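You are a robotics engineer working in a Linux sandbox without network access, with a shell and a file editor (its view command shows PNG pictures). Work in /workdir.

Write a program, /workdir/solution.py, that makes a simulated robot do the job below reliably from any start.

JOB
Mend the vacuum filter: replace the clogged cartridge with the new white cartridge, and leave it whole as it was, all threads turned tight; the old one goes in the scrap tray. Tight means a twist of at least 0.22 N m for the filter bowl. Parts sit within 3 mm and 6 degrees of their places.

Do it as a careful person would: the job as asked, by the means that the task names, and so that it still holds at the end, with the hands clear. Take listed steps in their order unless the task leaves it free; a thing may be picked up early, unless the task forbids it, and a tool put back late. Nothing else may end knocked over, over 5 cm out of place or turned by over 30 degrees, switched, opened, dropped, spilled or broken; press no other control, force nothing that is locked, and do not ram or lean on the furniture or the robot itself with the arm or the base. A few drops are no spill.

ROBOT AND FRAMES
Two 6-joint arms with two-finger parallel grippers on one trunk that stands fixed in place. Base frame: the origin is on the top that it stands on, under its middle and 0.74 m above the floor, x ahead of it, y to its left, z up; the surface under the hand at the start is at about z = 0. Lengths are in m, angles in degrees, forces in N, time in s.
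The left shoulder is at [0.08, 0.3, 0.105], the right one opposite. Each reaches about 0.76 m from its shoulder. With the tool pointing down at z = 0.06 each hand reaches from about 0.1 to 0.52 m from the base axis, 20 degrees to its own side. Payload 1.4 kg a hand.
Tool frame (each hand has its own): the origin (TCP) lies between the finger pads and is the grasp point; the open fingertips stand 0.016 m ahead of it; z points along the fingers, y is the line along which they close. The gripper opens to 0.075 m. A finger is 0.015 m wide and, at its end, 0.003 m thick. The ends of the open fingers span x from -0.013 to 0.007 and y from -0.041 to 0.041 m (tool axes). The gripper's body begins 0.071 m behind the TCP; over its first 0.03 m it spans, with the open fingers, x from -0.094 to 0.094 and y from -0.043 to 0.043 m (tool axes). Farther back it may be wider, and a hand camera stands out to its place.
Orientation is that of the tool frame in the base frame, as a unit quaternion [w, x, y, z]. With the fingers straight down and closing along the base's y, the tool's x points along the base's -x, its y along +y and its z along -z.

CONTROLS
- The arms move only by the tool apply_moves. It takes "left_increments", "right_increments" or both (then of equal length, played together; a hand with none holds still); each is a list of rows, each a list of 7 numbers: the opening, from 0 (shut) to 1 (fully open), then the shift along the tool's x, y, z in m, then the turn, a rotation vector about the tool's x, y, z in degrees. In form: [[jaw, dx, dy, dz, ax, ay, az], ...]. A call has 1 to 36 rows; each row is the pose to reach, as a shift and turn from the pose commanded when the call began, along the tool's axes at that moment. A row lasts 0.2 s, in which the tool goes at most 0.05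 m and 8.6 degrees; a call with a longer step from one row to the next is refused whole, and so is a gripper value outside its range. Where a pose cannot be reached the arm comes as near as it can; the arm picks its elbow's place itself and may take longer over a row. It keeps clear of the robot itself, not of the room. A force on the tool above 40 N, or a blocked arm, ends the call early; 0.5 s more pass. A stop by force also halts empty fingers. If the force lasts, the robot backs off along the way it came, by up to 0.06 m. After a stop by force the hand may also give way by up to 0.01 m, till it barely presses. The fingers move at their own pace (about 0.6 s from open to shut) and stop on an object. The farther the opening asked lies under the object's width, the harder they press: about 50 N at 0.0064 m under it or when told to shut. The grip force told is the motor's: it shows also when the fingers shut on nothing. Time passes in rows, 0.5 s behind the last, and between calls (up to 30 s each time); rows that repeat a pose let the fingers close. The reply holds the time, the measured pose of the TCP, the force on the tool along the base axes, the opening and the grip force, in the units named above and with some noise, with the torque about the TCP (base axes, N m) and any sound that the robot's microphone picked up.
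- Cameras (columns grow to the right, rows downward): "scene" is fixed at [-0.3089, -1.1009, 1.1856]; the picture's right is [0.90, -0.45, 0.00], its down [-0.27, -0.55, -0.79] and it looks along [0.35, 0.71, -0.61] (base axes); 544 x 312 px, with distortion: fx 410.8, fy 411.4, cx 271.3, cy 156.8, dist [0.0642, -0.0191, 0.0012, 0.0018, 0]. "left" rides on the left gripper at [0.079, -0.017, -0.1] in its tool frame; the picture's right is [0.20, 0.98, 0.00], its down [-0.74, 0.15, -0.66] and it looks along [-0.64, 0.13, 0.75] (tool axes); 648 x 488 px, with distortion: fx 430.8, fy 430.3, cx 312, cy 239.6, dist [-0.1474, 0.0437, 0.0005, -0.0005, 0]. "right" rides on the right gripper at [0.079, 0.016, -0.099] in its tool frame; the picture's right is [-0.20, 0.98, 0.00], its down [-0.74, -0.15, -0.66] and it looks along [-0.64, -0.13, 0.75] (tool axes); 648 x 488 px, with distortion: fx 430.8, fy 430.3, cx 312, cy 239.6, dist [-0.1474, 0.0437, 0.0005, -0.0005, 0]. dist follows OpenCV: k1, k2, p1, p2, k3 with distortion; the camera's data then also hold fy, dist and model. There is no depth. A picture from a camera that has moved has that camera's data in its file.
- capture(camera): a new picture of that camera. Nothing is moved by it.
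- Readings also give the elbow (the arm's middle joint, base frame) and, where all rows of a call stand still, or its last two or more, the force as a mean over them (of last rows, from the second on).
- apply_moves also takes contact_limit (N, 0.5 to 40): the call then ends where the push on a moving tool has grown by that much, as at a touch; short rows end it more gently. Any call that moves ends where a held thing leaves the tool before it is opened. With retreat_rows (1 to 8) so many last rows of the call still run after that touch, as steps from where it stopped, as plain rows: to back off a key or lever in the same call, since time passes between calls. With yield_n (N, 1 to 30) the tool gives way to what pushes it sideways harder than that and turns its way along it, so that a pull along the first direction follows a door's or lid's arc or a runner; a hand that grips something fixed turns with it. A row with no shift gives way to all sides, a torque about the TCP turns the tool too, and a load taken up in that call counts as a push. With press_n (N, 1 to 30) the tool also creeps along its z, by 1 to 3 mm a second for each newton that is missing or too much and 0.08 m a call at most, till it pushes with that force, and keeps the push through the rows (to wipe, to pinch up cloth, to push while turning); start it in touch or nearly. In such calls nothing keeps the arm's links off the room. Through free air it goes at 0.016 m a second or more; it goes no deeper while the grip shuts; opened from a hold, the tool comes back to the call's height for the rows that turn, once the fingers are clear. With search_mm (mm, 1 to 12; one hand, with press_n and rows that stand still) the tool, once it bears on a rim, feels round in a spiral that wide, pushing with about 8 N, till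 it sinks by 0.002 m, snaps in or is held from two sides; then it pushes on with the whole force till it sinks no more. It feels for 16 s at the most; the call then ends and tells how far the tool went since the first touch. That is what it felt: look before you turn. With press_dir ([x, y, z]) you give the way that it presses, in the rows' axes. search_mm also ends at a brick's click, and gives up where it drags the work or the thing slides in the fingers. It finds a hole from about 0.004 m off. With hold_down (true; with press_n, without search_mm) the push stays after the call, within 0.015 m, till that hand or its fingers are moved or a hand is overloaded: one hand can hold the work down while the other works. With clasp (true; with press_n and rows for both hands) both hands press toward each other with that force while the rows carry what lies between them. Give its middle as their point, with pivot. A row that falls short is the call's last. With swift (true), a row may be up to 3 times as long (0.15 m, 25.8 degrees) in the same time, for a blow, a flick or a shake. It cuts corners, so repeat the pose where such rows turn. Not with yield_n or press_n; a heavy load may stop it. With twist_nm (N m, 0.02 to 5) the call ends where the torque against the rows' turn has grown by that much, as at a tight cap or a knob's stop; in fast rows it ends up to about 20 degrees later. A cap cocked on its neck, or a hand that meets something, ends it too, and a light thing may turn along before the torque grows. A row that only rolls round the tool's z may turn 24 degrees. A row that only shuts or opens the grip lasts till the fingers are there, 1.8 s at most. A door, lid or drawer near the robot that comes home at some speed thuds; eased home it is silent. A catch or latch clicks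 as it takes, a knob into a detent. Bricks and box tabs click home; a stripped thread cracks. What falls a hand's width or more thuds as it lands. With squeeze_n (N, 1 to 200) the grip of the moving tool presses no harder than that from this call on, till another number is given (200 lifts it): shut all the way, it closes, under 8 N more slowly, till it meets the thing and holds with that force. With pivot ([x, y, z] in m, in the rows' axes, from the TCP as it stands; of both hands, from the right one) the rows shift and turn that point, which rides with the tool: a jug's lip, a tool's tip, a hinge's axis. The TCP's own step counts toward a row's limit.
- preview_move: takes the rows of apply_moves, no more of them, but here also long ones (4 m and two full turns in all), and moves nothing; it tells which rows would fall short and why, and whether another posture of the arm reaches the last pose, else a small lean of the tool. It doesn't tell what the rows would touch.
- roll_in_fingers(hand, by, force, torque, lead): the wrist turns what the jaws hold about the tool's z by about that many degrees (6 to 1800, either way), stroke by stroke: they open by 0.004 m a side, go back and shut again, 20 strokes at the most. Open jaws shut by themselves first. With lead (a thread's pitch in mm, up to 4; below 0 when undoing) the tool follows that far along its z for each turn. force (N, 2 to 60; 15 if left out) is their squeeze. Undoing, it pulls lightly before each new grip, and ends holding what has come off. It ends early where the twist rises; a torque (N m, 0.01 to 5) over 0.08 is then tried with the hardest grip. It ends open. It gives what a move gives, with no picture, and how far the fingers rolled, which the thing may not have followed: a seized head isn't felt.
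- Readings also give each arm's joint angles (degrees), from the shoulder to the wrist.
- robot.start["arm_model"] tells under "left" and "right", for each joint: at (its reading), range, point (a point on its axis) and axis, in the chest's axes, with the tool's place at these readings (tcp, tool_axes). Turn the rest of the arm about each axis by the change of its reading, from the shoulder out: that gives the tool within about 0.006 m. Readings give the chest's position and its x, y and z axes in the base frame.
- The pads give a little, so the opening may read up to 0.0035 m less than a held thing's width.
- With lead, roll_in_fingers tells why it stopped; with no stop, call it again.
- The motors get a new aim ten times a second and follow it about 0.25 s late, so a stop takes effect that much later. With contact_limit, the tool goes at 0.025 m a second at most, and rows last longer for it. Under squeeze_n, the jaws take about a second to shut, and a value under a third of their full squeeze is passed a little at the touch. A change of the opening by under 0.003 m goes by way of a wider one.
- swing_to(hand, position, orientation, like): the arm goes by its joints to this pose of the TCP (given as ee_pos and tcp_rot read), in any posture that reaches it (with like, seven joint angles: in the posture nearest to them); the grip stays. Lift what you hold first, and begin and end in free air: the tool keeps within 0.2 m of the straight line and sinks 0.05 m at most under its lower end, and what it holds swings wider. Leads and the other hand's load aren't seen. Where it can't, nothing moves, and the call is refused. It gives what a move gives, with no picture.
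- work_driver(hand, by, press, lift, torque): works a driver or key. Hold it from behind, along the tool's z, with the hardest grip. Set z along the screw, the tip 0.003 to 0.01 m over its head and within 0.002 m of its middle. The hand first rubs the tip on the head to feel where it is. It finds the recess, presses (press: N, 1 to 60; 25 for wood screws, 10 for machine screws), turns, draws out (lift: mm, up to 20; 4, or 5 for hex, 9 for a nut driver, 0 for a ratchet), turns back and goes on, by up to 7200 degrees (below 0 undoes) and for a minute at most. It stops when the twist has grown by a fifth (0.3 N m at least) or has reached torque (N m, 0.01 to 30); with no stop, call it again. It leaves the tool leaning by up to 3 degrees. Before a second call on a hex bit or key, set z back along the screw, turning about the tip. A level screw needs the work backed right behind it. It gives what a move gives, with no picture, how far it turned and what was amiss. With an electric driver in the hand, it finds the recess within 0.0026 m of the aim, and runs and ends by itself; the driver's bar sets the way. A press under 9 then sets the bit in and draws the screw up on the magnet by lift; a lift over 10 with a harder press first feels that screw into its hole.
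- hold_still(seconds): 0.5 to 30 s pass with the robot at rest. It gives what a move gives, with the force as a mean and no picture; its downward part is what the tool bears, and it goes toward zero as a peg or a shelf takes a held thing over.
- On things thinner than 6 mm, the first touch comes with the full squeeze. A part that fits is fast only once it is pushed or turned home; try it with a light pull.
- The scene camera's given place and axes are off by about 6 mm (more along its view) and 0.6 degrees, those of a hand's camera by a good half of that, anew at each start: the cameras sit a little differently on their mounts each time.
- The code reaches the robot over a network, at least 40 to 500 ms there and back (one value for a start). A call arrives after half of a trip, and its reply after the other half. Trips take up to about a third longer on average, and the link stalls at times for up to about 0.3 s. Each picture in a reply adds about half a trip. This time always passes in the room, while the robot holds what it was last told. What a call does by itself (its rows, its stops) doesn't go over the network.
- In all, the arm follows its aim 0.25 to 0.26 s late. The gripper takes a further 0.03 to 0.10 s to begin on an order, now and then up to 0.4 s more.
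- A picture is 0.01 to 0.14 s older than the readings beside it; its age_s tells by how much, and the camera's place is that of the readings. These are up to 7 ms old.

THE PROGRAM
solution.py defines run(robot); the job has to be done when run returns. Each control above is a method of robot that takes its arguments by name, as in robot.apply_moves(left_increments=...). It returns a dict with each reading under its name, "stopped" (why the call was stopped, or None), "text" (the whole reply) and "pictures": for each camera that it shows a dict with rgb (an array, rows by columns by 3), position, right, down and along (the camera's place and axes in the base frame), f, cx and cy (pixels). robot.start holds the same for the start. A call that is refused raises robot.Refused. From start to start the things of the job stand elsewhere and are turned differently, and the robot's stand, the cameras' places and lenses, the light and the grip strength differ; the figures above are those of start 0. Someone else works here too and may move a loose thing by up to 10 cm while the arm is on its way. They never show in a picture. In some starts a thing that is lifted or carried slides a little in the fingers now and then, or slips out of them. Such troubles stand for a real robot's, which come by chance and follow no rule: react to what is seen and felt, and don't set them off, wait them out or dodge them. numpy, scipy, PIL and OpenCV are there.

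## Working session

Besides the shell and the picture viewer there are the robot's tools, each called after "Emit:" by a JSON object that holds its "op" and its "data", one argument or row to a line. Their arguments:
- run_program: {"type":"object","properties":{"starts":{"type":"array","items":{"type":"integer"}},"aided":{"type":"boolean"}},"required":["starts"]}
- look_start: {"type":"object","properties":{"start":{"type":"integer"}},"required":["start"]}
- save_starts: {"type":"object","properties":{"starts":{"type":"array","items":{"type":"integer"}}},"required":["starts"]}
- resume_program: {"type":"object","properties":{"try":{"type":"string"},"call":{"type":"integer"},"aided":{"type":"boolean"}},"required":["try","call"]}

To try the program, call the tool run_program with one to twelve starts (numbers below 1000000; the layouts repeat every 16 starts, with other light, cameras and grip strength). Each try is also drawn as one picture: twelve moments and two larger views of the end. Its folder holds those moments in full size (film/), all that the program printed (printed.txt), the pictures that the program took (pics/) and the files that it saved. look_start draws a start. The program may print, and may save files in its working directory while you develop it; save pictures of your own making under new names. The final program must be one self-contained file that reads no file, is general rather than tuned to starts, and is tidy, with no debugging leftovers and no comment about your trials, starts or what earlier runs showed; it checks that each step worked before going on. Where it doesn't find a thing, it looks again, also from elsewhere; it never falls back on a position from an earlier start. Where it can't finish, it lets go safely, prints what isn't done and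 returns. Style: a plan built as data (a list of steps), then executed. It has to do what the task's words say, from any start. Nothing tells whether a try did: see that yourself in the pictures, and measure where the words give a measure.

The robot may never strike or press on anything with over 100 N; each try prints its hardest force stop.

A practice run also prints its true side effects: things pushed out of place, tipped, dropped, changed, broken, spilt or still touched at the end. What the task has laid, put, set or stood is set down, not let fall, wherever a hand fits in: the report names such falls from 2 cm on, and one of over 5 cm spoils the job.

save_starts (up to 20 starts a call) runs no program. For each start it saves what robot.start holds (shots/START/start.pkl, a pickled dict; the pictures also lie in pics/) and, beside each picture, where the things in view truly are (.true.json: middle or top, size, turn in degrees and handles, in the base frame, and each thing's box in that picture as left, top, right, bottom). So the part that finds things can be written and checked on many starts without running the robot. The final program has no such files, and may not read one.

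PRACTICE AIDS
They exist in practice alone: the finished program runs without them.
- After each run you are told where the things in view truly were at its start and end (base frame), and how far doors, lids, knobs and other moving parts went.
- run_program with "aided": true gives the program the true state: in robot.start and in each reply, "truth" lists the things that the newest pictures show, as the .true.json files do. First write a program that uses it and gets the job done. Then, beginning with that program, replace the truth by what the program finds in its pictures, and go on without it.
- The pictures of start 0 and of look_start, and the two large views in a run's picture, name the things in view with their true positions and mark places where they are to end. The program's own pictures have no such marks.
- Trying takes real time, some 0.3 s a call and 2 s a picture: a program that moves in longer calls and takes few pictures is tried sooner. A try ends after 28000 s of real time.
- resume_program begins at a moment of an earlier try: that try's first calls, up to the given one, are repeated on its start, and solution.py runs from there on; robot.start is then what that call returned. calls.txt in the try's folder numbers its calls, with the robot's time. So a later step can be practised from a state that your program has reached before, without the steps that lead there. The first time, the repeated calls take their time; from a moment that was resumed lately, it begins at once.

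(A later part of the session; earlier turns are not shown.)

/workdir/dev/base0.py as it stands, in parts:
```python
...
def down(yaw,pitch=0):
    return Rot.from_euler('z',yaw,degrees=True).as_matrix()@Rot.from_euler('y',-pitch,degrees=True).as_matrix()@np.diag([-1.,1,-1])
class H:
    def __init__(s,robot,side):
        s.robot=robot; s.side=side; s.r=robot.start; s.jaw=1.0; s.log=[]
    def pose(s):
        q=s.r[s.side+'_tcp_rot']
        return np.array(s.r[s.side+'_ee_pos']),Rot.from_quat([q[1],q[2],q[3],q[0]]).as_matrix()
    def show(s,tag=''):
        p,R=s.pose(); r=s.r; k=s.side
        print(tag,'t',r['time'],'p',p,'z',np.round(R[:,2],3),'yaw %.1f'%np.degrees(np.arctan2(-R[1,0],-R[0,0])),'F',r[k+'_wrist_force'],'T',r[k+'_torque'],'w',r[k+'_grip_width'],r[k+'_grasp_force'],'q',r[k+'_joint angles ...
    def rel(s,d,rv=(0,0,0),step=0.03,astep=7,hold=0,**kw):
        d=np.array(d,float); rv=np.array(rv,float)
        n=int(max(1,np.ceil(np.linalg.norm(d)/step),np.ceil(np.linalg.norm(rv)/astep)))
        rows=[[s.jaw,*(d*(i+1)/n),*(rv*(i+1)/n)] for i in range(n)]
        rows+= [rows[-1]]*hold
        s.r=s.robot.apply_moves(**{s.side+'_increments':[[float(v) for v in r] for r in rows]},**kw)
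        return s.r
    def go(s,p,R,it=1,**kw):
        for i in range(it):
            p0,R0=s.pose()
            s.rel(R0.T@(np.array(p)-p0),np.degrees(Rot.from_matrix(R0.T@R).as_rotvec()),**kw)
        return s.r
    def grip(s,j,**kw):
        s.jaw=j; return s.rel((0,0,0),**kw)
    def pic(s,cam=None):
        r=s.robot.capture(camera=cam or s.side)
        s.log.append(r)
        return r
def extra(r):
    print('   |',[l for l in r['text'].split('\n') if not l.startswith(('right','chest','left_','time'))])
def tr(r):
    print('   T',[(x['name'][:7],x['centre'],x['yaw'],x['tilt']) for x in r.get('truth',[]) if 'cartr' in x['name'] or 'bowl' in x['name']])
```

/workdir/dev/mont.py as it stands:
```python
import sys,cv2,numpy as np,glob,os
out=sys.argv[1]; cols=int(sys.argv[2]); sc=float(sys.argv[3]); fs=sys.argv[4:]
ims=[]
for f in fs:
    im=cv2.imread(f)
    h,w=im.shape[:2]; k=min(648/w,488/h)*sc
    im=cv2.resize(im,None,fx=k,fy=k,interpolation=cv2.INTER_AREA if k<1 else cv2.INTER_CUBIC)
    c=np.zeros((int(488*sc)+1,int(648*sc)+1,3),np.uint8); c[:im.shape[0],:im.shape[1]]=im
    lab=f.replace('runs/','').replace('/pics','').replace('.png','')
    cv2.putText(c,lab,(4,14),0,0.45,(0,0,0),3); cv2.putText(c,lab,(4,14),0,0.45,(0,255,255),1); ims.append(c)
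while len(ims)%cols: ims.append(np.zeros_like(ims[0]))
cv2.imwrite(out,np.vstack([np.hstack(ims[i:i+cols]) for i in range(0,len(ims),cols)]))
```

```bash
cd /workdir; grep -E "^   T|pull|turn" runs/005_start3/printed.txt | cut -c1-170 | head -20; cat dev/base0.py > solution.py; cat >> solution.py <<'E'
def run(robot):
    h=H(robot,'left')
    f=np.array([0.32,0.2])
    h.jaw=0.9
    h.rel((0,0,0))
    z=0.088
    for i in range(10):
        h.jaw=0.9
        h.go([f[0]+0.001,f[1]+0.002,z],down(-80),it=2)
        h.grip(0.0,squeeze_n=30); h.show('grip')
        h.rel((0,0,-0.002*120/360),(0,0,-120),hold=1); h.show('turn')
        z0=h.pose()[0][2]
        h.rel((0,0,-0.006),hold=1); h.show('pull'); 
        tr(h.pic())
        dz=h.pose()[0][2]-z0
        print('dz',dz)
        if dz>0.004: break
        h.rel((0,0,0.006))
        h.grip(0.9)
        z+=0.0007
    h.pic('scene')
E
sed -i 's/^        s.robot=robot; s.side=side; s.r=robot.start; s.jaw=1.0; s.log=\[\]/        s.robot=robot; s.side=side; s.r=robot.start; s.jaw=1.0; s.log=[]/' solution.py
```

```text
turn t 11.8 p [0.3215 0.2024 0.0854] z [ 0.017  0.005 -1.   ] yaw -20.9 F [1.2, 0.1, 5.1] T [0.08, 0.03, -0.08] w 0.0525 27.1 q [20.8, 11.0, 0.0, 101.4, 66.7, 90.6, -0.1]
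turn t 14.8 p [0.3202 0.2025 0.0843] z [ 0.009  0.016 -1.   ] yaw 39.2 F [3.8, -0.8, 2.6] T [-0.1, -0.18, -0.03] w 0.0524 27.8 q [13.9, 7.0, 0.0, 106.2, 66.4, 91.0, 53.0]
   T [('white c', [0.308, 0.053, 0.024], -168.0, 0), ('filter ', [0.32, 0.2, 0.075], 30.0, 0), ('clogged', [0.32, 0.2, 0.076], -90.0, 0)]
pull t 17.0 p [0.32   0.2031 0.0858] z [ 0.006  0.019 -1.   ] yaw 39.4 F [2.2, -3.5, -13.6] T [0.3, 0.43, -0.16] w 0.0522 26.5 q [13.8, 7.1, 0.0, 105.8, 67.0, 91.1, 53.2]
turn t 29.5 p [0.3215 0.2029 0.0868] z [ 0.01   0.008 -1.   ] yaw -20.9 F [-1.2, -0.8, 1.7] T [0.18, -0.16, -0.08] w 0.0522 26.6 q [20.8, 11.3, 0.0, 100.8, 67.5, 90.6, -0
turn t 32.6 p [0.3197 0.2026 0.0857] z [ 0.006  0.002 -1.   ] yaw 40.0 F [4.6, -4.3, 1.7] T [0.66, 0.35, -0.08] w 0.0517 26.7 q [13.3, 6.9, 0.0, 106.2, 66.7, 90.2, 53.3] 
   T [('white c', [0.308, 0.053, 0.024], -168.0, 0), ('filter ', [0.32, 0.2, 0.076], 149.0, 0), ('clogged', [0.32, 0.2, 0.076], -90.0, 0)]
pull t 34.8 p [0.3194 0.2029 0.0871] z [ 0.001  0.004 -1.   ] yaw 40.0 F [-7.2, -1.6, -20.9] T [0.15, 0.16, -0.05] w 0.0517 26.3 q [13.3, 6.9, 0.0, 105.8, 67.2, 90.2, 53.
turn t 47.8 p [0.3215 0.203  0.089 ] z [ 0.011  0.006 -1.   ] yaw -20.8 F [2.4, -1.9, 4.4] T [0.29, 0.0, -0.1] w 0.0514 26.7 q [20.7, 11.2, 0.0, 100.5, 67.9, 90.6, -0.1] 
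turn t 50.9 p [0.3207 0.2031 0.0878] z [ 0.005  0.008 -1.   ] yaw 39.9 F [-2.2, -2.0, -0.1] T [0.54, 0.43, -0.14] w 0.0511 26.9 q [13.4, 7.0, 0.0, 105.5, 67.3, 90.6, 53.4
   T [('white c', [0.308, 0.053, 0.024], -168.0, 0), ('filter ', [0.32, 0.2, 0.076], -89.0, 0), ('clogged', [0.32, 0.2, 0.076], -90.0, 0)]
pull t 53.0 p [0.3201 0.2032 0.0891] z [ 0.004  0.008 -1.   ] yaw 39.9 F [-2.4, -0.9, -15.6] T [0.11, 0.3, 0.01] w 0.0511 26.8 q [13.5, 6.9, 0.0, 105.4, 67.6, 90.6, 53.4]
turn t 65.6 p [0.3219 0.2027 0.0891] z [ 0.003  0.006 -1.   ] yaw -20.9 F [-2.0, 1.5, 2.1] T [-0.02, -0.11, -0.07] w 0.0521 25.8 q [20.6, 11.7, 0.0, 99.9, 68.5, 90.3, -0.
turn t 68.7 p [0.3206 0.2029 0.0888] z [-0.003  0.008 -1.   ] yaw 39.4 F [3.2, -3.1, -0.2] T [0.28, 0.08, -0.04] w 0.0519 26.4 q [13.4, 7.4, 0.0, 104.9, 67.9, 90.3, 52.8]
   T [('white c', [0.308, 0.053, 0.024], -168.0, 0), ('filter ', [0.32, 0.2, 0.077], 32.0, 0), ('clogged', [0.32, 0.2, 0.076], -90.0, 0)]
pull t 70.8 p [0.3201 0.2031 0.0901] z [-0.011  0.007 -1.   ] yaw 39.5 F [-5.8, -2.7, -20.2] T [0.09, 0.14, -0.09] w 0.0519 26.5 q [13.3, 7.7, 0.0, 104.3, 68.6, 90.2, 52.
turn t 83.6 p [0.3211 0.2024 0.0901] z [ 0.018  0.009 -1.   ] yaw -21.1 F [3.3, -0.4, 5.4] T [-0.08, 0.06, -0.07] w 0.0526 26.5 q [21.0, 10.8, 0.0, 100.6, 67.8, 90.8, -0.
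turn t 86.6 p [0.3199 0.2027 0.0894] z [ 0.007  0.011 -1.   ] yaw 39.7 F [2.8, -2.9, 0.0] T [0.58, 0.34, -0.09] w 0.0519 26.2 q [13.7, 6.8, 0.0, 105.4, 67.5, 90.7, 53.3] 
   T [('white c', [0.308, 0.053, 0.024], -168.0, 0), ('filter ', [0.32, 0.2, 0.078], 152.0, 0), ('clogged', [0.32, 0.2, 0.076], -90.0, 0)]
pull t 88.8 p [0.3193 0.2026 0.0905] z [ 0.006  0.013 -1.   ] yaw 39.7 F [-7.0, 0.7, -18.2] T [-0.02, 0.14, 0.01] w 0.0519 25.9 q [13.8, 6.8, 0.0, 105.1, 68.0, 90.8, 53.4
```

Emit:
{"op": "resume_program", "data": {
  "try": "005_start3",
  "call": 56,
  "aided": true
}}

```text
start 3: the program ran to its end; ended at 158 s after 24 calls; force stops 0; side effects: lf bowl is still touched; picture: runs/006_start3/film.png
truly, at the start (base frame, m): white cartridge middle [0.308, 0.053, 0.024], turned -168.0 degrees; filter bowl middle [0.32, 0.2, 0.074], turned -90.0 degrees; clogged cartridge middle [0.32, 0.2, 0.076], turned -90.0 degrees; scrap tray top [0.26, 0.352, 0.004], turned -111.0 degrees; leaflet middle [0.584, 0.296, 0.133], turned -94.0 degrees; scrap tray middle [0.26, 0.352, 0.018], turned -111.0 degrees; red cap middle [0.31, 0.495, 0.008], turned -180.0 degrees; suction cup pack middle [0.18, -0.16, 0.018], turned -80.0 degrees; blue plug middle [0.37, 0.554, 0.008], turned -90.0 degrees; blue lead middle [0.254, 0.598, 0.003]; blue plug middle [0.37, 0.642, 0.008], turned -90.0 degrees; black plug middle [0.37, 0.69, 0.008], turned -90.0 degrees
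truly, at the end (base frame, m): white cartridge middle [0.308, 0.053, 0.024], turned -168.0 degrees; filter bowl middle [0.32, 0.2, 0.086], turned -87.0 degrees; clogged cartridge middle [0.32, 0.2, 0.076], turned -90.0 degrees; scrap tray top [0.26, 0.352, 0.004], turned -111.0 degrees; scrap tray middle [0.26, 0.352, 0.018], turned -111.0 degrees; leaflet middle [0.584, 0.296, 0.133], turned -94.0 degrees; suction cup pack middle [0.18, -0.16, 0.018], turned -80.0 degrees; red cap middle [0.31, 0.495, 0.008], turned -180.0 degrees; blue plug middle [0.37, 0.554, 0.008], turned -90.0 degrees; blue lead middle [0.254, 0.598, 0.003]
grip t 118.3 p [0.3217 0.202  0.0885] z [ 0.006 -0.005 -1.   ] yaw -80.2 F [4.6, -1.7, 1.8] T [-0.05, 0.59, 0.06] w 0.0526 26.1 q [27.7, 7.1, 0.0, 105.3, 67.2, 89.9, -52.5] stop None
turn t 122.9 p [0.3203 0.2028 0.0889] z [-0.003  0.008 -1.   ] yaw 39.3 F [3.0, -1.3, 1.8] T [0.31, 0.13, -0.06] w 0.0519 26.7 q [13.4, 7.5, 0.0, 104.9, 68.0, 90.3, 52.7] stop None
pull t 124.2 p [0.3204 0.203  0.0901] z [-0.006  0.006 -1.   ] yaw 39.4 F [-7.2, -1.6, -17.8] T [0.01, -0.01, -0.04] w 0.0519 26.9 q [13.4, 7.6, 0.0, 104.5, 68.4, 90.3, 52.7] stop None
   T [('white c', [0.308, 0.053, 0.024], -168.0, 0), ('filter ', [0.32, 0.2, 0.079], 33.0, 0), ('clogged', [0.32, 0.2, 0.076], -90.0, 0)]
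dz 0.0011999999999999927
grip t 134.7 p [0.3215 0.2011 0.0884] z [ 0.008  0.001 -1.   ] yaw -80.5 F [-1.1, 3.9, 0.1] T [-0.21, -0.07, 0.04] w 0.0529 26.0 q [28.0, 7.2, 0.0, 105.3, 67.1, 90.2, -52.5] stop None
turn t 139.3 p [0.3204 0.2031 0.0889] z [-0.003  0.003 -1.   ] yaw 39.5 F [3.8, -4.7, 0.1] T [0.6, 0.33, -0.09] w 0.0521 26.8 q [13.2, 7.3, 0.0, 105.0, 67.8, 90.1, 52.7] stop None
pull t 140.6 p [0.3206 0.203  0.0898] z [-0.003  0.001 -1.   ] yaw 39.5 F [-6.8, -2.3, -18.0] T [0.12, 0.03, -0.07] w 0.0521 26.8 q [13.2, 7.3, 0.0, 104.8, 68.0, 90.1, 52.7] stop None
   T [('white c', [0.308, 0.053, 0.024], -168.0, 0), ('filter ', [0.32, 0.2, 0.08], 153.0, 0), ('clogged', [0.32, 0.2, 0.076], -90.0, 0)]
dz 0.000899999999999998
grip t 150.6 p [0.3216 0.2017 0.0892] z [-0.003  0.005 -1.   ] yaw -80.5 F [-4.3, 3.5, 0.4] T [-0.03, -0.11, 0.0] w 0.0518 26.6 q [27.9, 7.7, 0.0, 104.6, 68.0, 90.2, -52.6] stop None
turn t 155.8 p [0.3202 0.2021 0.0903] z [-0.007  0.008 -1.   ] yaw 39.5 F [-1.8, 0.2, -0.9] T [-0.05, 0.0, 0.01] w 0.0512 27.3 q [13.6, 7.6, 0.0, 104.4, 68.5, 90.4, 53.1] stop None
pull t 157.0 p [0.32   0.2028 0.0956] z [-0.007  0.008 -1.   ] yaw 39.6 F [0.0, -0.3, -1.8] T [0.03, -0.03, 0.02] w 0.0512 27.4 q [13.5, 7.3, 0.0, 103.5, 69.6, 90.4, 53.1] stop None
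   T [('white c', [0.308, 0.053, 0.024], -168.0, 0), ('filter ', [0.32, 0.2, 0.086], -87.0, 0), ('clogged', [0.32, 0.2, 0.076], -90.0, 0)]
dz 0.005299999999999999
```

```bash
cd /workdir; tail -3 runs/006_start3/calls.txt; cat dev/base0.py > solution.py; cat >> solution.py <<'E'
def run(robot):
    h=H(robot,'left')
    f=np.array([0.32,0.2])
    h.jaw=0.0
    h.rel((0,0,0))
    h.rel((0,0,-0.02),step=0.005); h.show('up'); tr(h.pic())
    h.rel((0,0,-0.02),step=0.005); h.show('up'); tr(h.pic())
    h.rel((0,0,-0.028),step=0.005); h.show('up'); tr(h.pic())
    h.go([0.2,0.15,0.165],down(-20),step=0.015); h.show(); tr(h.pic())
    h.go([0.2,0.15,0.06],down(-20),step=0.015); h.show(); tr(h.pic())
    h.rel((0,0,0.03),step=0.003,contact_limit=5); h.show('set'); extra(h.r); tr(h.pic())
    h.grip(1.0); h.show('open'); tr(h.pic())
    h.rel((0,0,-0.05)); tr(h.pic())
    h.go([0.17,0.15,0.15],down(-20)); h.show(); tr(h.pic())
    h.go([0.27,0.2,0.15],down(0),it=2); h.show(); tr(h.pic())
    h.go([f[0]+0.001,f[1]+0.002,0.13],down(-20),it=2); h.show(); tr(h.pic())
    h.go([f[0]+0.001,f[1]+0.002,0.085],down(-20),it=2); h.show(); tr(h.pic())
    h.grip(0.0,squeeze_n=25); h.show('grip'); tr(h.pic())
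    for i in range(8):
        h.rel((0,0,-0.003),hold=2); h.show('pull')
    tr(h.pic())
    h.rel((0,0,-0.02)); h.show(); tr(h.pic())
    h.go([0.26,0.352,0.13],down(10),step=0.02); h.show(); tr(h.pic())
    h.go([0.26,0.352,0.05],down(10),step=0.02); h.show(); tr(h.pic())
    h.rel((0,0,0.03),step=0.003,contact_limit=5); h.show('set'); extra(h.r); tr(h.pic())
    h.grip(0.75); h.rel((0,0,-0.09)); h.jaw=1; tr(h.pic())
    for p,yaw,pitch in [((0.25,0.2,0.15),0,0),((0.28,0.2,0.12),-20,0),((0.3,0.2,0.095),-20,0),((0.3,0.2,0.095),20,0),((0.32,0.18,0.11),70,0),((0.32,0.22,0.11),-90,0),((0.3,0.22,0.11),-55,0),((0.27,0.2,0.095),0,0),((0.33,0.2,0.15),0,0),((0.32,0.16,0.15),85,0),((0.32,0.24,0.15),-110,0)]:
        h.go(p,down(yaw,pitch),it=2); h.show(str(p))
        r=h.pic()
    h.pic('scene')
E
```

```text
78 157.0 s apply_moves
79 157.4 s capture
80 157.9 s capture
```

Emit:
{"op": "resume_program", "data": {
  "try": "006_start3",
  "call": 79,
  "aided": true
}}

```text
start 3: the program ran to its end; ended at 262 s after 84 calls; force stops 0; side effects: none; picture: runs/007_start3/film.png
truly, at the start (base frame, m): white cartridge middle [0.308, 0.053, 0.024], turned -168.0 degrees; filter bowl middle [0.32, 0.2, 0.074], turned -90.0 degrees; clogged cartridge middle [0.32, 0.2, 0.076], turned -90.0 degrees; scrap tray top [0.26, 0.352, 0.004], turned -111.0 degrees; leaflet middle [0.584, 0.296, 0.133], turned -94.0 degrees; scrap tray middle [0.26, 0.352, 0.018], turned -111.0 degrees; red cap middle [0.31, 0.495, 0.008], turned -180.0 degrees; suction cup pack middle [0.18, -0.16, 0.018], turned -80.0 degrees; blue plug middle [0.37, 0.554, 0.008], turned -90.0 degrees; blue lead middle [0.254, 0.598, 0.003]; blue plug middle [0.37, 0.642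, 0.008], turned -90.0 degrees; black plug middle [0.37, 0.69, 0.008], turned -90.0 degrees
truly, at the end (base frame, m): white cartridge middle [0.308, 0.053, 0.024], turned -168.0 degrees; filter bowl middle [0.198, 0.148, 0.034], turned -147.0 degrees; clogged cartridge middle [0.258, 0.357, 0.028], turned -61.0 degrees; scrap tray top [0.26, 0.352, 0.004], turned -111.0 degrees; scrap tray middle [0.26, 0.352, 0.018], turned -111.0 degrees; suction cup pack middle [0.18, -0.16, 0.018], turned -80.0 degrees; leaflet middle [0.584, 0.296, 0.133], turned -94.0 degrees; red cap middle [0.31, 0.495, 0.008], turned -180.0 degrees; blue plug middle [0.37, 0.554, 0.008], turned -90.0 degrees
nded pose now lies on the row's line, as far along as the tool got"]
   T [('white c', [0.308, 0.053, 0.024], -168.0, 0), ('filter ', [0.198, 0.148, 0.034], -147.0, 0), ('clogged', [0.258, 0.357, 0.028], -61.0, 1)]
   T [('white c', [0.308, 0.053, 0.024], -168.0, 0), ('filter ', [0.198, 0.148, 0.034], -147.0, 0), ('clogged', [0.258, 0.357, 0.028], -61.0, 0)]
(0.25, 0.2, 0.15) t 221.2 p [0.2504 0.1986 0.1497] z [-0.006  0.004 -1.   ] yaw -0.2 F [-3.0, 1.5, -2.0] T [-0.02, -0.04, 0.02] w 0.0745 0.1 q [23.4, -3.1, 0.0, 102.1, 81.4, 90.0, 23.2] stop None
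(0.28, 0.2, 0.12) t 224.3 p [0.2806 0.199  0.1203] z [ 0.004 -0.003 -1.   ] yaw -20.0 F [1.4, -0.6, 0.9] T [-0.03, 0.02, 0.05] w 0.0745 0.1 q [23.9, 2.9, 0.0, 102.6, 74.2, 90.0, 3.9] stop None
(0.3, 0.2, 0.095) t 227.2 p [0.3002 0.2004 0.0932] z [-0.004  0.003 -1.   ] yaw -20.1 F [-2.1, 0.4, -1.0] T [-0.01, 0.0, -0.03] w 0.0745 0.1 q [22.2, 7.7, 0.0, 103.7, 68.9, 90.1, 2.1] stop None
(0.3, 0.2, 0.095) t 230.7 p [0.2993 0.1994 0.0957] z [ 0.002  0.002 -1.   ] yaw 20.0 F [1.6, -0.6, 0.8] T [-0.03, 0.02, 0.0] w 0.0745 0.1 q [17.0, 5.0, 0.0, 106.1, 68.9, 90.1, 37.0] stop None
(0.32, 0.18, 0.11) t 234.8 p [0.3199 0.1798 0.1099] z [-0.006  0.001 -1.   ] yaw 70.2 F [-1.6, 0.6, -1.6] T [0.01, -0.01, -0.05] w 0.0745 0.0 q [15.9, 3.4, 0.0, 104.6, 72.3, 89.9, 86.1] stop None
(0.32, 0.22, 0.11) t 241.9 p [0.3198 0.2204 0.1095] z [-0.001 -0.001 -1.   ] yaw -89.8 F [-0.4, 0.3, -0.7] T [0.0, -0.02, 0.02] w 0.0745 0.1 q [25.4, 3.6, 0.0, 104.4, 72.1, 89.8, -64.4] stop None
(0.3, 0.22, 0.11) t 245.3 p [0.2994 0.2201 0.1101] z [ 0.001  0.002 -1.   ] yaw -54.8 F [3.5, -1.7, 2.2] T [0.03, 0.02, -0.06] w 0.0745 0.1 q [23.7, 3.8, 0.0, 104.0, 72.2, 90.1, -31.1] stop None
(0.27, 0.2, 0.095) t 249.6 p [0.2695 0.1992 0.0945] z [-0.004 -0.    -1.   ] yaw 0.1 F [4.4, 0.3, 1.0] T [-0.03, 0.03, -0.04] w 0.0745 0.1 q [21.6, 0.8, 0.0, 110.8, 68.6, 89.9, 21.7] stop None
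(0.33, 0.2, 0.15) t 252.6 p [0.331  0.1993 0.1502] z [ 0.004 -0.002 -1.   ] yaw 0.0 F [-2.6, -0.1, -1.2] T [-0.01, -0.01, 0.03] w 0.0745 0.1 q [17.7, 13.0, 0.0, 84.3, 82.5, 90.0, 17.7] stop None
(0.32, 0.16, 0.15) t 257.6 p [0.3189 0.1599 0.1506] z [-0.001 -0.001 -1.   ] yaw 84.7 F [0.8, 0.1, 0.0] T [-0.01, -0.01, -0.05] w 0.0745 0.1 q [20.0, 2.0, 0.0, 96.8, 81.3, 89.9, 104.7] stop None
(0.32, 0.24, 0.15) t 260.6 p [0.3207 0.1692 0.1494] z [-0.003  0.005 -1.   ] yaw 98.3 F [1.4, -1.5, 1.0] T [0.02, 0.0, -0.02] w 0.0745 0.1 q [19.1, -0.4, 0.0, 99.4, 81.2, 90.2, 117.3] stop None
```

```bash
cd /workdir; cut -c1-220 runs/007_start3/printed.txt | head -60; P=runs/007_start3/pics; ls $P/*_left.png | wc -l; L=($(ls $P/*_left.png)); python3 dev/mont.py pics/m1.png 4 0.75 ${L[@]:0:16};  python3 dev/mont.py pics/m2.png 4 0.75 ${L[@]:16:16}
```

```text
up t 160.3 p [0.3209 0.201  0.1156] z [-0.005  0.007 -1.   ] yaw 39.6 F [-1.7, 0.7, -1.8] T [0.04, -0.01, -0.08] w 0.0512 27.4 q [13.7, 7.2, 0.0, 99.1, 74.1, 90.4, 53.3] stop None
   T [('white c', [0.308, 0.053, 0.024], -168.0, 0), ('filter ', [0.321, 0.2, 0.106], -87.0, 1), ('clogged', [0.32, 0.2, 0.076], -90.0, 0)]
up t 162.5 p [0.3213 0.2019 0.1353] z [-0.005  0.009 -1.   ] yaw 39.7 F [0.5, 0.4, -1.0] T [0.01, -0.02, -0.06] w 0.0512 26.9 q [13.6, 7.2, 0.0, 94.6, 78.7, 90.4, 53.3] stop None
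   T [('white c', [0.308, 0.053, 0.024], -168.0, 0), ('filter ', [0.321, 0.2, 0.126], -87.0, 1), ('clogged', [0.32, 0.2, 0.076], -90.0, 0)]
up t 165.1 p [0.3214 0.202  0.1644] z [-0.005  0.007 -1.   ] yaw 39.7 F [-2.8, 0.0, -3.5] T [0.02, -0.04, 0.02] w 0.0512 27.2 q [13.6, 7.7, 0.0, 87.3, 85.3, 90.4, 53.2] stop None
   T [('white c', [0.308, 0.053, 0.024], -168.0, 0), ('filter ', [0.321, 0.2, 0.155], -87.0, 1), ('clogged', [0.32, 0.2, 0.076], -90.0, 0)]
 t 168.4 p [0.1982 0.1476 0.1658] z [ 0.001 -0.008 -1.   ] yaw -20.0 F [-1.0, 0.2, -1.6] T [0.06, 0.03, 0.06] w 0.0512 26.8 q [42.8, -5.5, 0.0, 100.4, 84.7, 89.7, 22.8] stop None
   T [('white c', [0.308, 0.053, 0.024], -168.0, 0), ('filter ', [0.195, 0.141, 0.155], -147.0, 1), ('clogged', [0.32, 0.2, 0.076], -90.0, 0)]
 t 171.4 p [0.2007 0.1537 0.0615] z [ 0.004  0.001 -1.   ] yaw -19.9 F [1.2, -1.5, 0.3] T [0.0, 0.04, -0.03] w 0.0512 27.1 q [41.6, -4.5, 0.0, 123.5, 60.9, 90.2, 21.7] stop None
   T [('white c', [0.308, 0.053, 0.024], -168.0, 0), ('filter ', [0.198, 0.148, 0.05], -147.0, 1), ('clogged', [0.32, 0.2, 0.076], -90.0, 0)]
set t 174.1 p [0.1998 0.1519 0.0453] z [ 0.004  0.001 -1.   ] yaw -20.1 F [0.3, 0.3, 1.2] T [0.0, -0.01, 0.0] w 0.0512 27.4 q [42.1, -3.3, 0.0, 126.2, 57.0, 90.1, 22.0] stop stopped in row 7 (left hand): the force on the
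   | ["left joints allow a turn about the tool's z of: [150.0, -100.0]", "stopped in row 7 (left hand): the force on the tool changed by as much as was asked; the commanded pose now lies on the row's line, as far along a
   T [('white c', [0.308, 0.053, 0.024], -168.0, 0), ('filter ', [0.198, 0.147, 0.034], -147.0, 1), ('clogged', [0.32, 0.2, 0.076], -90.0, 0)]
open t 175.9 p [0.2004 0.1522 0.0455] z [ 0.004  0.001 -1.   ] yaw -20.1 F [0.2, -1.1, 0.5] T [0.01, -0.01, 0.05] w 0.0749 0.1 q [41.9, -3.2, 0.0, 126.1, 57.0, 90.1, 21.9] stop None
   T [('white c', [0.308, 0.053, 0.024], -168.0, 0), ('filter ', [0.198, 0.148, 0.034], -147.0, 0), ('clogged', [0.32, 0.2, 0.076], -90.0, 0)]
   T [('white c', [0.308, 0.053, 0.024], -168.0, 0), ('filter ', [0.198, 0.148, 0.034], -147.0, 0), ('clogged', [0.32, 0.2, 0.076], -90.0, 0)]
 t 179.6 p [0.1691 0.1519 0.1487] z [-0.003  0.005 -1.   ] yaw -19.9 F [1.5, 0.3, -1.9] T [-0.05, -0.03, -0.02] w 0.0749 0.1 q [47.3, -10.4, 0.0, 108.7, 82.1, 90.0, 27.4] stop None
   T [('white c', [0.308, 0.053, 0.024], -168.0, 0), ('filter ', [0.198, 0.148, 0.034], -147.0, 0), ('clogged', [0.32, 0.2, 0.076], -90.0, 0)]
 t 182.8 p [0.2694 0.1999 0.1504] z [-0.     0.002 -1.   ] yaw 0.1 F [-1.9, 0.5, -0.7] T [0.0, 0.02, -0.03] w 0.0749 0.0 q [21.6, 0.2, 0.0, 98.6, 81.2, 90.1, 21.6] stop None
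   T [('white c', [0.308, 0.053, 0.024], -168.0, 0), ('filter ', [0.198, 0.148, 0.034], -147.0, 0), ('clogged', [0.32, 0.2, 0.076], -90.0, 0)]
 t 185.9 p [0.3218 0.2019 0.1308] z [ 0.002 -0.002 -1.   ] yaw -20.1 F [-0.6, -0.8, -0.1] T [0.03, -0.02, 0.02] w 0.0749 0.0 q [20.5, 11.2, 0.0, 91.0, 77.8, 89.9, 0.3] stop None
   T [('white c', [0.308, 0.053, 0.024], -168.0, 0), ('filter ', [0.198, 0.148, 0.034], -147.0, 0), ('clogged', [0.32, 0.2, 0.076], -90.0, 0)]
 t 188.7 p [0.3206 0.2032 0.0839] z [-0.002  0.    -1.   ] yaw -20.1 F [2.0, -0.8, 1.3] T [0.02, 0.07, 0.06] w 0.0749 0.2 q [20.3, 11.6, 0.0, 101.1, 67.3, 90.0, 0.3] stop None
   T [('white c', [0.308, 0.053, 0.024], -168.0, 0), ('filter ', [0.198, 0.148, 0.034], -147.0, 0), ('clogged', [0.32, 0.2, 0.076], -90.0, 0)]
grip t 192.2 p [0.3205 0.2031 0.084 ] z [-0.002 -0.002 -1.   ] yaw -20.1 F [-1.2, 0.1, -0.4] T [0.02, 0.0, 0.01] w 0.0345 21.4 q [20.4, 11.6, 0.0, 101.1, 67.3, 89.9, 0.2] stop None
   T [('white c', [0.308, 0.053, 0.024], -168.0, 0), ('filter ', [0.198, 0.148, 0.034], -147.0, 0), ('clogged', [0.32, 0.2, 0.076], -91.0, 1)]
pull t 194.2 p [0.3209 0.2033 0.0876] z [-0.004 -0.001 -1.   ] yaw -20.1 F [0.7, -0.5, -0.7] T [0.03, 0.0, 0.0] w 0.0345 21.0 q [20.2, 11.6, 0.0, 100.3, 68.2, 89.9, 0.2] stop None
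pull t 195.7 p [0.3208 0.2036 0.0898] z [-0.004  0.001 -1.   ] yaw -20.0 F [4.3, -1.4, 0.8] T [0.01, -0.03, 0.0] w 0.0345 21.3 q [20.2, 11.5, 0.0, 99.9, 68.8, 89.9, 0.2] stop None
pull t 197.1 p [0.321  0.204  0.0921] z [-0.004 -0.001 -1.   ] yaw -19.9 F [0.5, -2.2, -2.0] T [0.02, -0.07, 0.01] w 0.0345 21.1 q [20.1, 11.5, 0.0, 99.4, 69.3, 89.8, 0.1] stop None
pull t 198.6 p [0.321  0.2043 0.0946] z [-0.006 -0.001 -1.   ] yaw -19.9 F [0.8, -1.5, -2.3] T [0.03, -0.03, -0.01] w 0.0345 21.0 q [20.0, 11.5, 0.0, 98.8, 69.9, 89.8, 0.1] stop None
pull t 200.0 p [0.3207 0.2037 0.0982] z [-0.003 -0.004 -1.   ] yaw -19.9 F [-0.8, -0.7, -1.0] T [0.0, -0.01, -0.01] w 0.0345 20.7 q [20.1, 11.2, 0.0, 98.4, 70.5, 89.8, 0.1] stop None
pull t 201.5 p [0.3205 0.2041 0.101 ] z [-0.003 -0.004 -1.   ] yaw -19.9 F [0.6, 0.2, -1.0] T [-0.03, -0.03, 0.02] w 0.0345 21.1 q [20.1, 11.1, 0.0, 97.9, 71.1, 89.8, 0.1] stop None
pull t 202.9 p [0.3205 0.2034 0.1044] z [-0.003 -0.004 -1.   ] yaw -20.1 F [0.1, 0.5, -1.9] T [-0.03, -0.02, 0.0] w 0.0345 20.8 q [20.2, 11.1, 0.0, 97.1, 71.9, 89.8, 0.1] stop None
pull t 204.5 p [0.3204 0.203  0.1074] z [-0.001 -0.004 -1.   ] yaw -20.1 F [2.4, 0.0, -0.6] T [-0.05, -0.02, 0.0] w 0.0345 21.2 q [20.3, 11.0, 0.0, 96.6, 72.5, 89.8, 0.1] stop None
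   T [('white c', [0.308, 0.053, 0.024], -168.0, 0), ('filter ', [0.198, 0.148, 0.034], -147.0, 0), ('clogged', [0.32, 0.2, 0.1], -91.0, 1)]
 t 206.1 p [0.3211 0.2019 0.1285] z [-0.003 -0.004 -1.   ] yaw -20.2 F [0.9, 1.1, -1.0] T [-0.05, -0.02, -0.07] w 0.0345 21.0 q [20.4, 11.1, 0.0, 91.6, 77.3, 89.8, 0.2] stop None
   T [('white c', [0.308, 0.053, 0.024], -168.0, 0), ('filter ', [0.198, 0.148, 0.034], -147.0, 0), ('clogged', [0.321, 0.199, 0.121], -91.0, 1)]
 t 209.3 p [0.2594 0.3505 0.1325] z [ 0.005  0.009 -1.   ] yaw 10.2 F [0.6, -0.5, -1.3] T [0.01, -0.01, 0.04] w 0.0345 21.8 q [-13.2, -5.2, 0.0, 107.8, 77.0, 90.4, -3.1] stop None
   T [('white c', [0.308, 0.053, 0.024], -168.0, 0), ('filter ', [0.198, 0.148, 0.034], -147.0, 0), ('clogged', [0.259, 0.353, 0.125], -60.0, 1)]
 t 211.7 p [0.2588 0.3542 0.0504] z [-0.004  0.002 -1.   ] yaw 9.9 F [-0.1, -0.5, 1.4] T [0.0, 0.04, 0.02] w 0.0345 20.6 q [-14.3, -1.9, 0.0, 123.8, 58.4, 90.1, -4.4] stop None
   T [('white c', [0.308, 0.053, 0.024], -168.0, 0), ('filter ', [0.198, 0.148, 0.034], -147.0, 0), ('clogged', [0.259, 0.356, 0.043], -61.0, 1)]
set t 214.3 p [0.258  0.3553 0.0353] z [-0.006 -0.001 -1.   ] yaw 9.9 F [-0.7, -0.6, 0.3] T [-0.01, 0.02, 0.01] w 0.0345 21.3 q [-14.6, -0.7, 0.0, 126.3, 54.8, 90.0, -4.7] stop stopped in row 7 (left hand): the force on 
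   | ["left joints allow a turn about the tool's z of: [120.0, -130.0]", "stopped in row 7 (left hand): the force on the tool changed by as much as was asked; the commanded pose now lies on the row's line, as far along a
   T [('white c', [0.308, 0.053, 0.024], -168.0, 0), ('filter ', [0.198, 0.148, 0.034], -147.0, 0), ('clogged', [0.258, 0.357, 0.028], -61.0, 1)]
   T [('white c', [0.308, 0.053, 0.024], -168.0, 0), ('filter ', [0.198, 0.148, 0.034], -147.0, 0), ('clogged', [0.258, 0.357, 0.028], -61.0, 0)]
(0.25, 0.2, 0.15) t 221.2 p [0.2504 0.1986 0.1497] z [-0.006  0.004 -1.   ] yaw -0.2 F [-3.0, 1.5, -2.0] T [-0.02, -0.04, 0.02] w 0.0745 0.1 q [23.4, -3.1, 0.0, 102.1, 81.4, 90.0, 23.2] stop None
(0.28, 0.2, 0.12) t 224.3 p [0.2806 0.199  0.1203] z [ 0.004 -0.003 -1.   ] yaw -20.0 F [1.4, -0.6, 0.9] T [-0.03, 0.02, 0.05] w 0.0745 0.1 q [23.9, 2.9, 0.0, 102.6, 74.2, 90.0, 3.9] stop None
(0.3, 0.2, 0.095) t 227.2 p [0.3002 0.2004 0.0932] z [-0.004  0.003 -1.   ] yaw -20.1 F [-2.1, 0.4, -1.0] T [-0.01, 0.0, -0.03] w 0.0745 0.1 q [22.2, 7.7, 0.0, 103.7, 68.9, 90.1, 2.1] stop None
(0.3, 0.2, 0.095) t 230.7 p [0.2993 0.1994 0.0957] z [ 0.002  0.002 -1.   ] yaw 20.0 F [1.6, -0.6, 0.8] T [-0.03, 0.02, 0.0] w 0.0745 0.1 q [17.0, 5.0, 0.0, 106.1, 68.9, 90.1, 37.0] stop None
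(0.32, 0.18, 0.11) t 234.8 p [0.3199 0.1798 0.1099] z [-0.006  0.001 -1.   ] yaw 70.2 F [-1.6, 0.6, -1.6] T [0.01, -0.01, -0.05] w 0.0745 0.0 q [15.9, 3.4, 0.0, 104.6, 72.3, 89.9, 86.1] stop None
(0.32, 0.22, 0.11) t 241.9 p [0.3198 0.2204 0.1095] z [-0.001 -0.001 -1.   ] yaw -89.8 F [-0.4, 0.3, -0.7] T [0.0, -0.02, 0.02] w 0.0745 0.1 q [25.4, 3.6, 0.0, 104.4, 72.1, 89.8, -64.4] stop None
(0.3, 0.22, 0.11) t 245.3 p [0.2994 0.2201 0.1101] z [ 0.001  0.002 -1.   ] yaw -54.8 F [3.5, -1.7, 2.2] T [0.03, 0.02, -0.06] w 0.0745 0.1 q [23.7, 3.8, 0.0, 104.0, 72.2, 90.1, -31.1] stop None
(0.27, 0.2, 0.095) t 249.6 p [0.2695 0.1992 0.0945] z [-0.004 -0.    -1.   ] yaw 0.1 F [4.4, 0.3, 1.0] T [-0.03, 0.03, -0.04] w 0.0745 0.1 q [21.6, 0.8, 0.0, 110.8, 68.6, 89.9, 21.7] stop None
(0.33, 0.2, 0.15) t 252.6 p [0.331  0.1993 0.1502] z [ 0.004 -0.002 -1.   ] yaw 0.0 F [-2.6, -0.1, -1.2] T [-0.01, -0.01, 0.03] w 0.0745 0.1 q [17.7, 13.0, 0.0, 84.3, 82.5, 90.0, 17.7] stop None
(0.32, 0.16, 0.15) t 257.6 p [0.3189 0.1599 0.1506] z [-0.001 -0.001 -1.   ] yaw 84.7 F [0.8, 0.1, 0.0] T [-0.01, -0.01, -0.05] w 0.0745 0.1 q [20.0, 2.0, 0.0, 96.8, 81.3, 89.9, 104.7] stop None
(0.32, 0.24, 0.15) t 260.6 p [0.3207 0.1692 0.1494] z [-0.003  0.005 -1.   ] yaw 98.3 F [1.4, -1.5, 1.0] T [0.02, 0.0, -0.02] w 0.0745 0.1 q [19.1, -0.4, 0.0, 99.4, 81.2, 90.2, 117.3] stop None
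31
```

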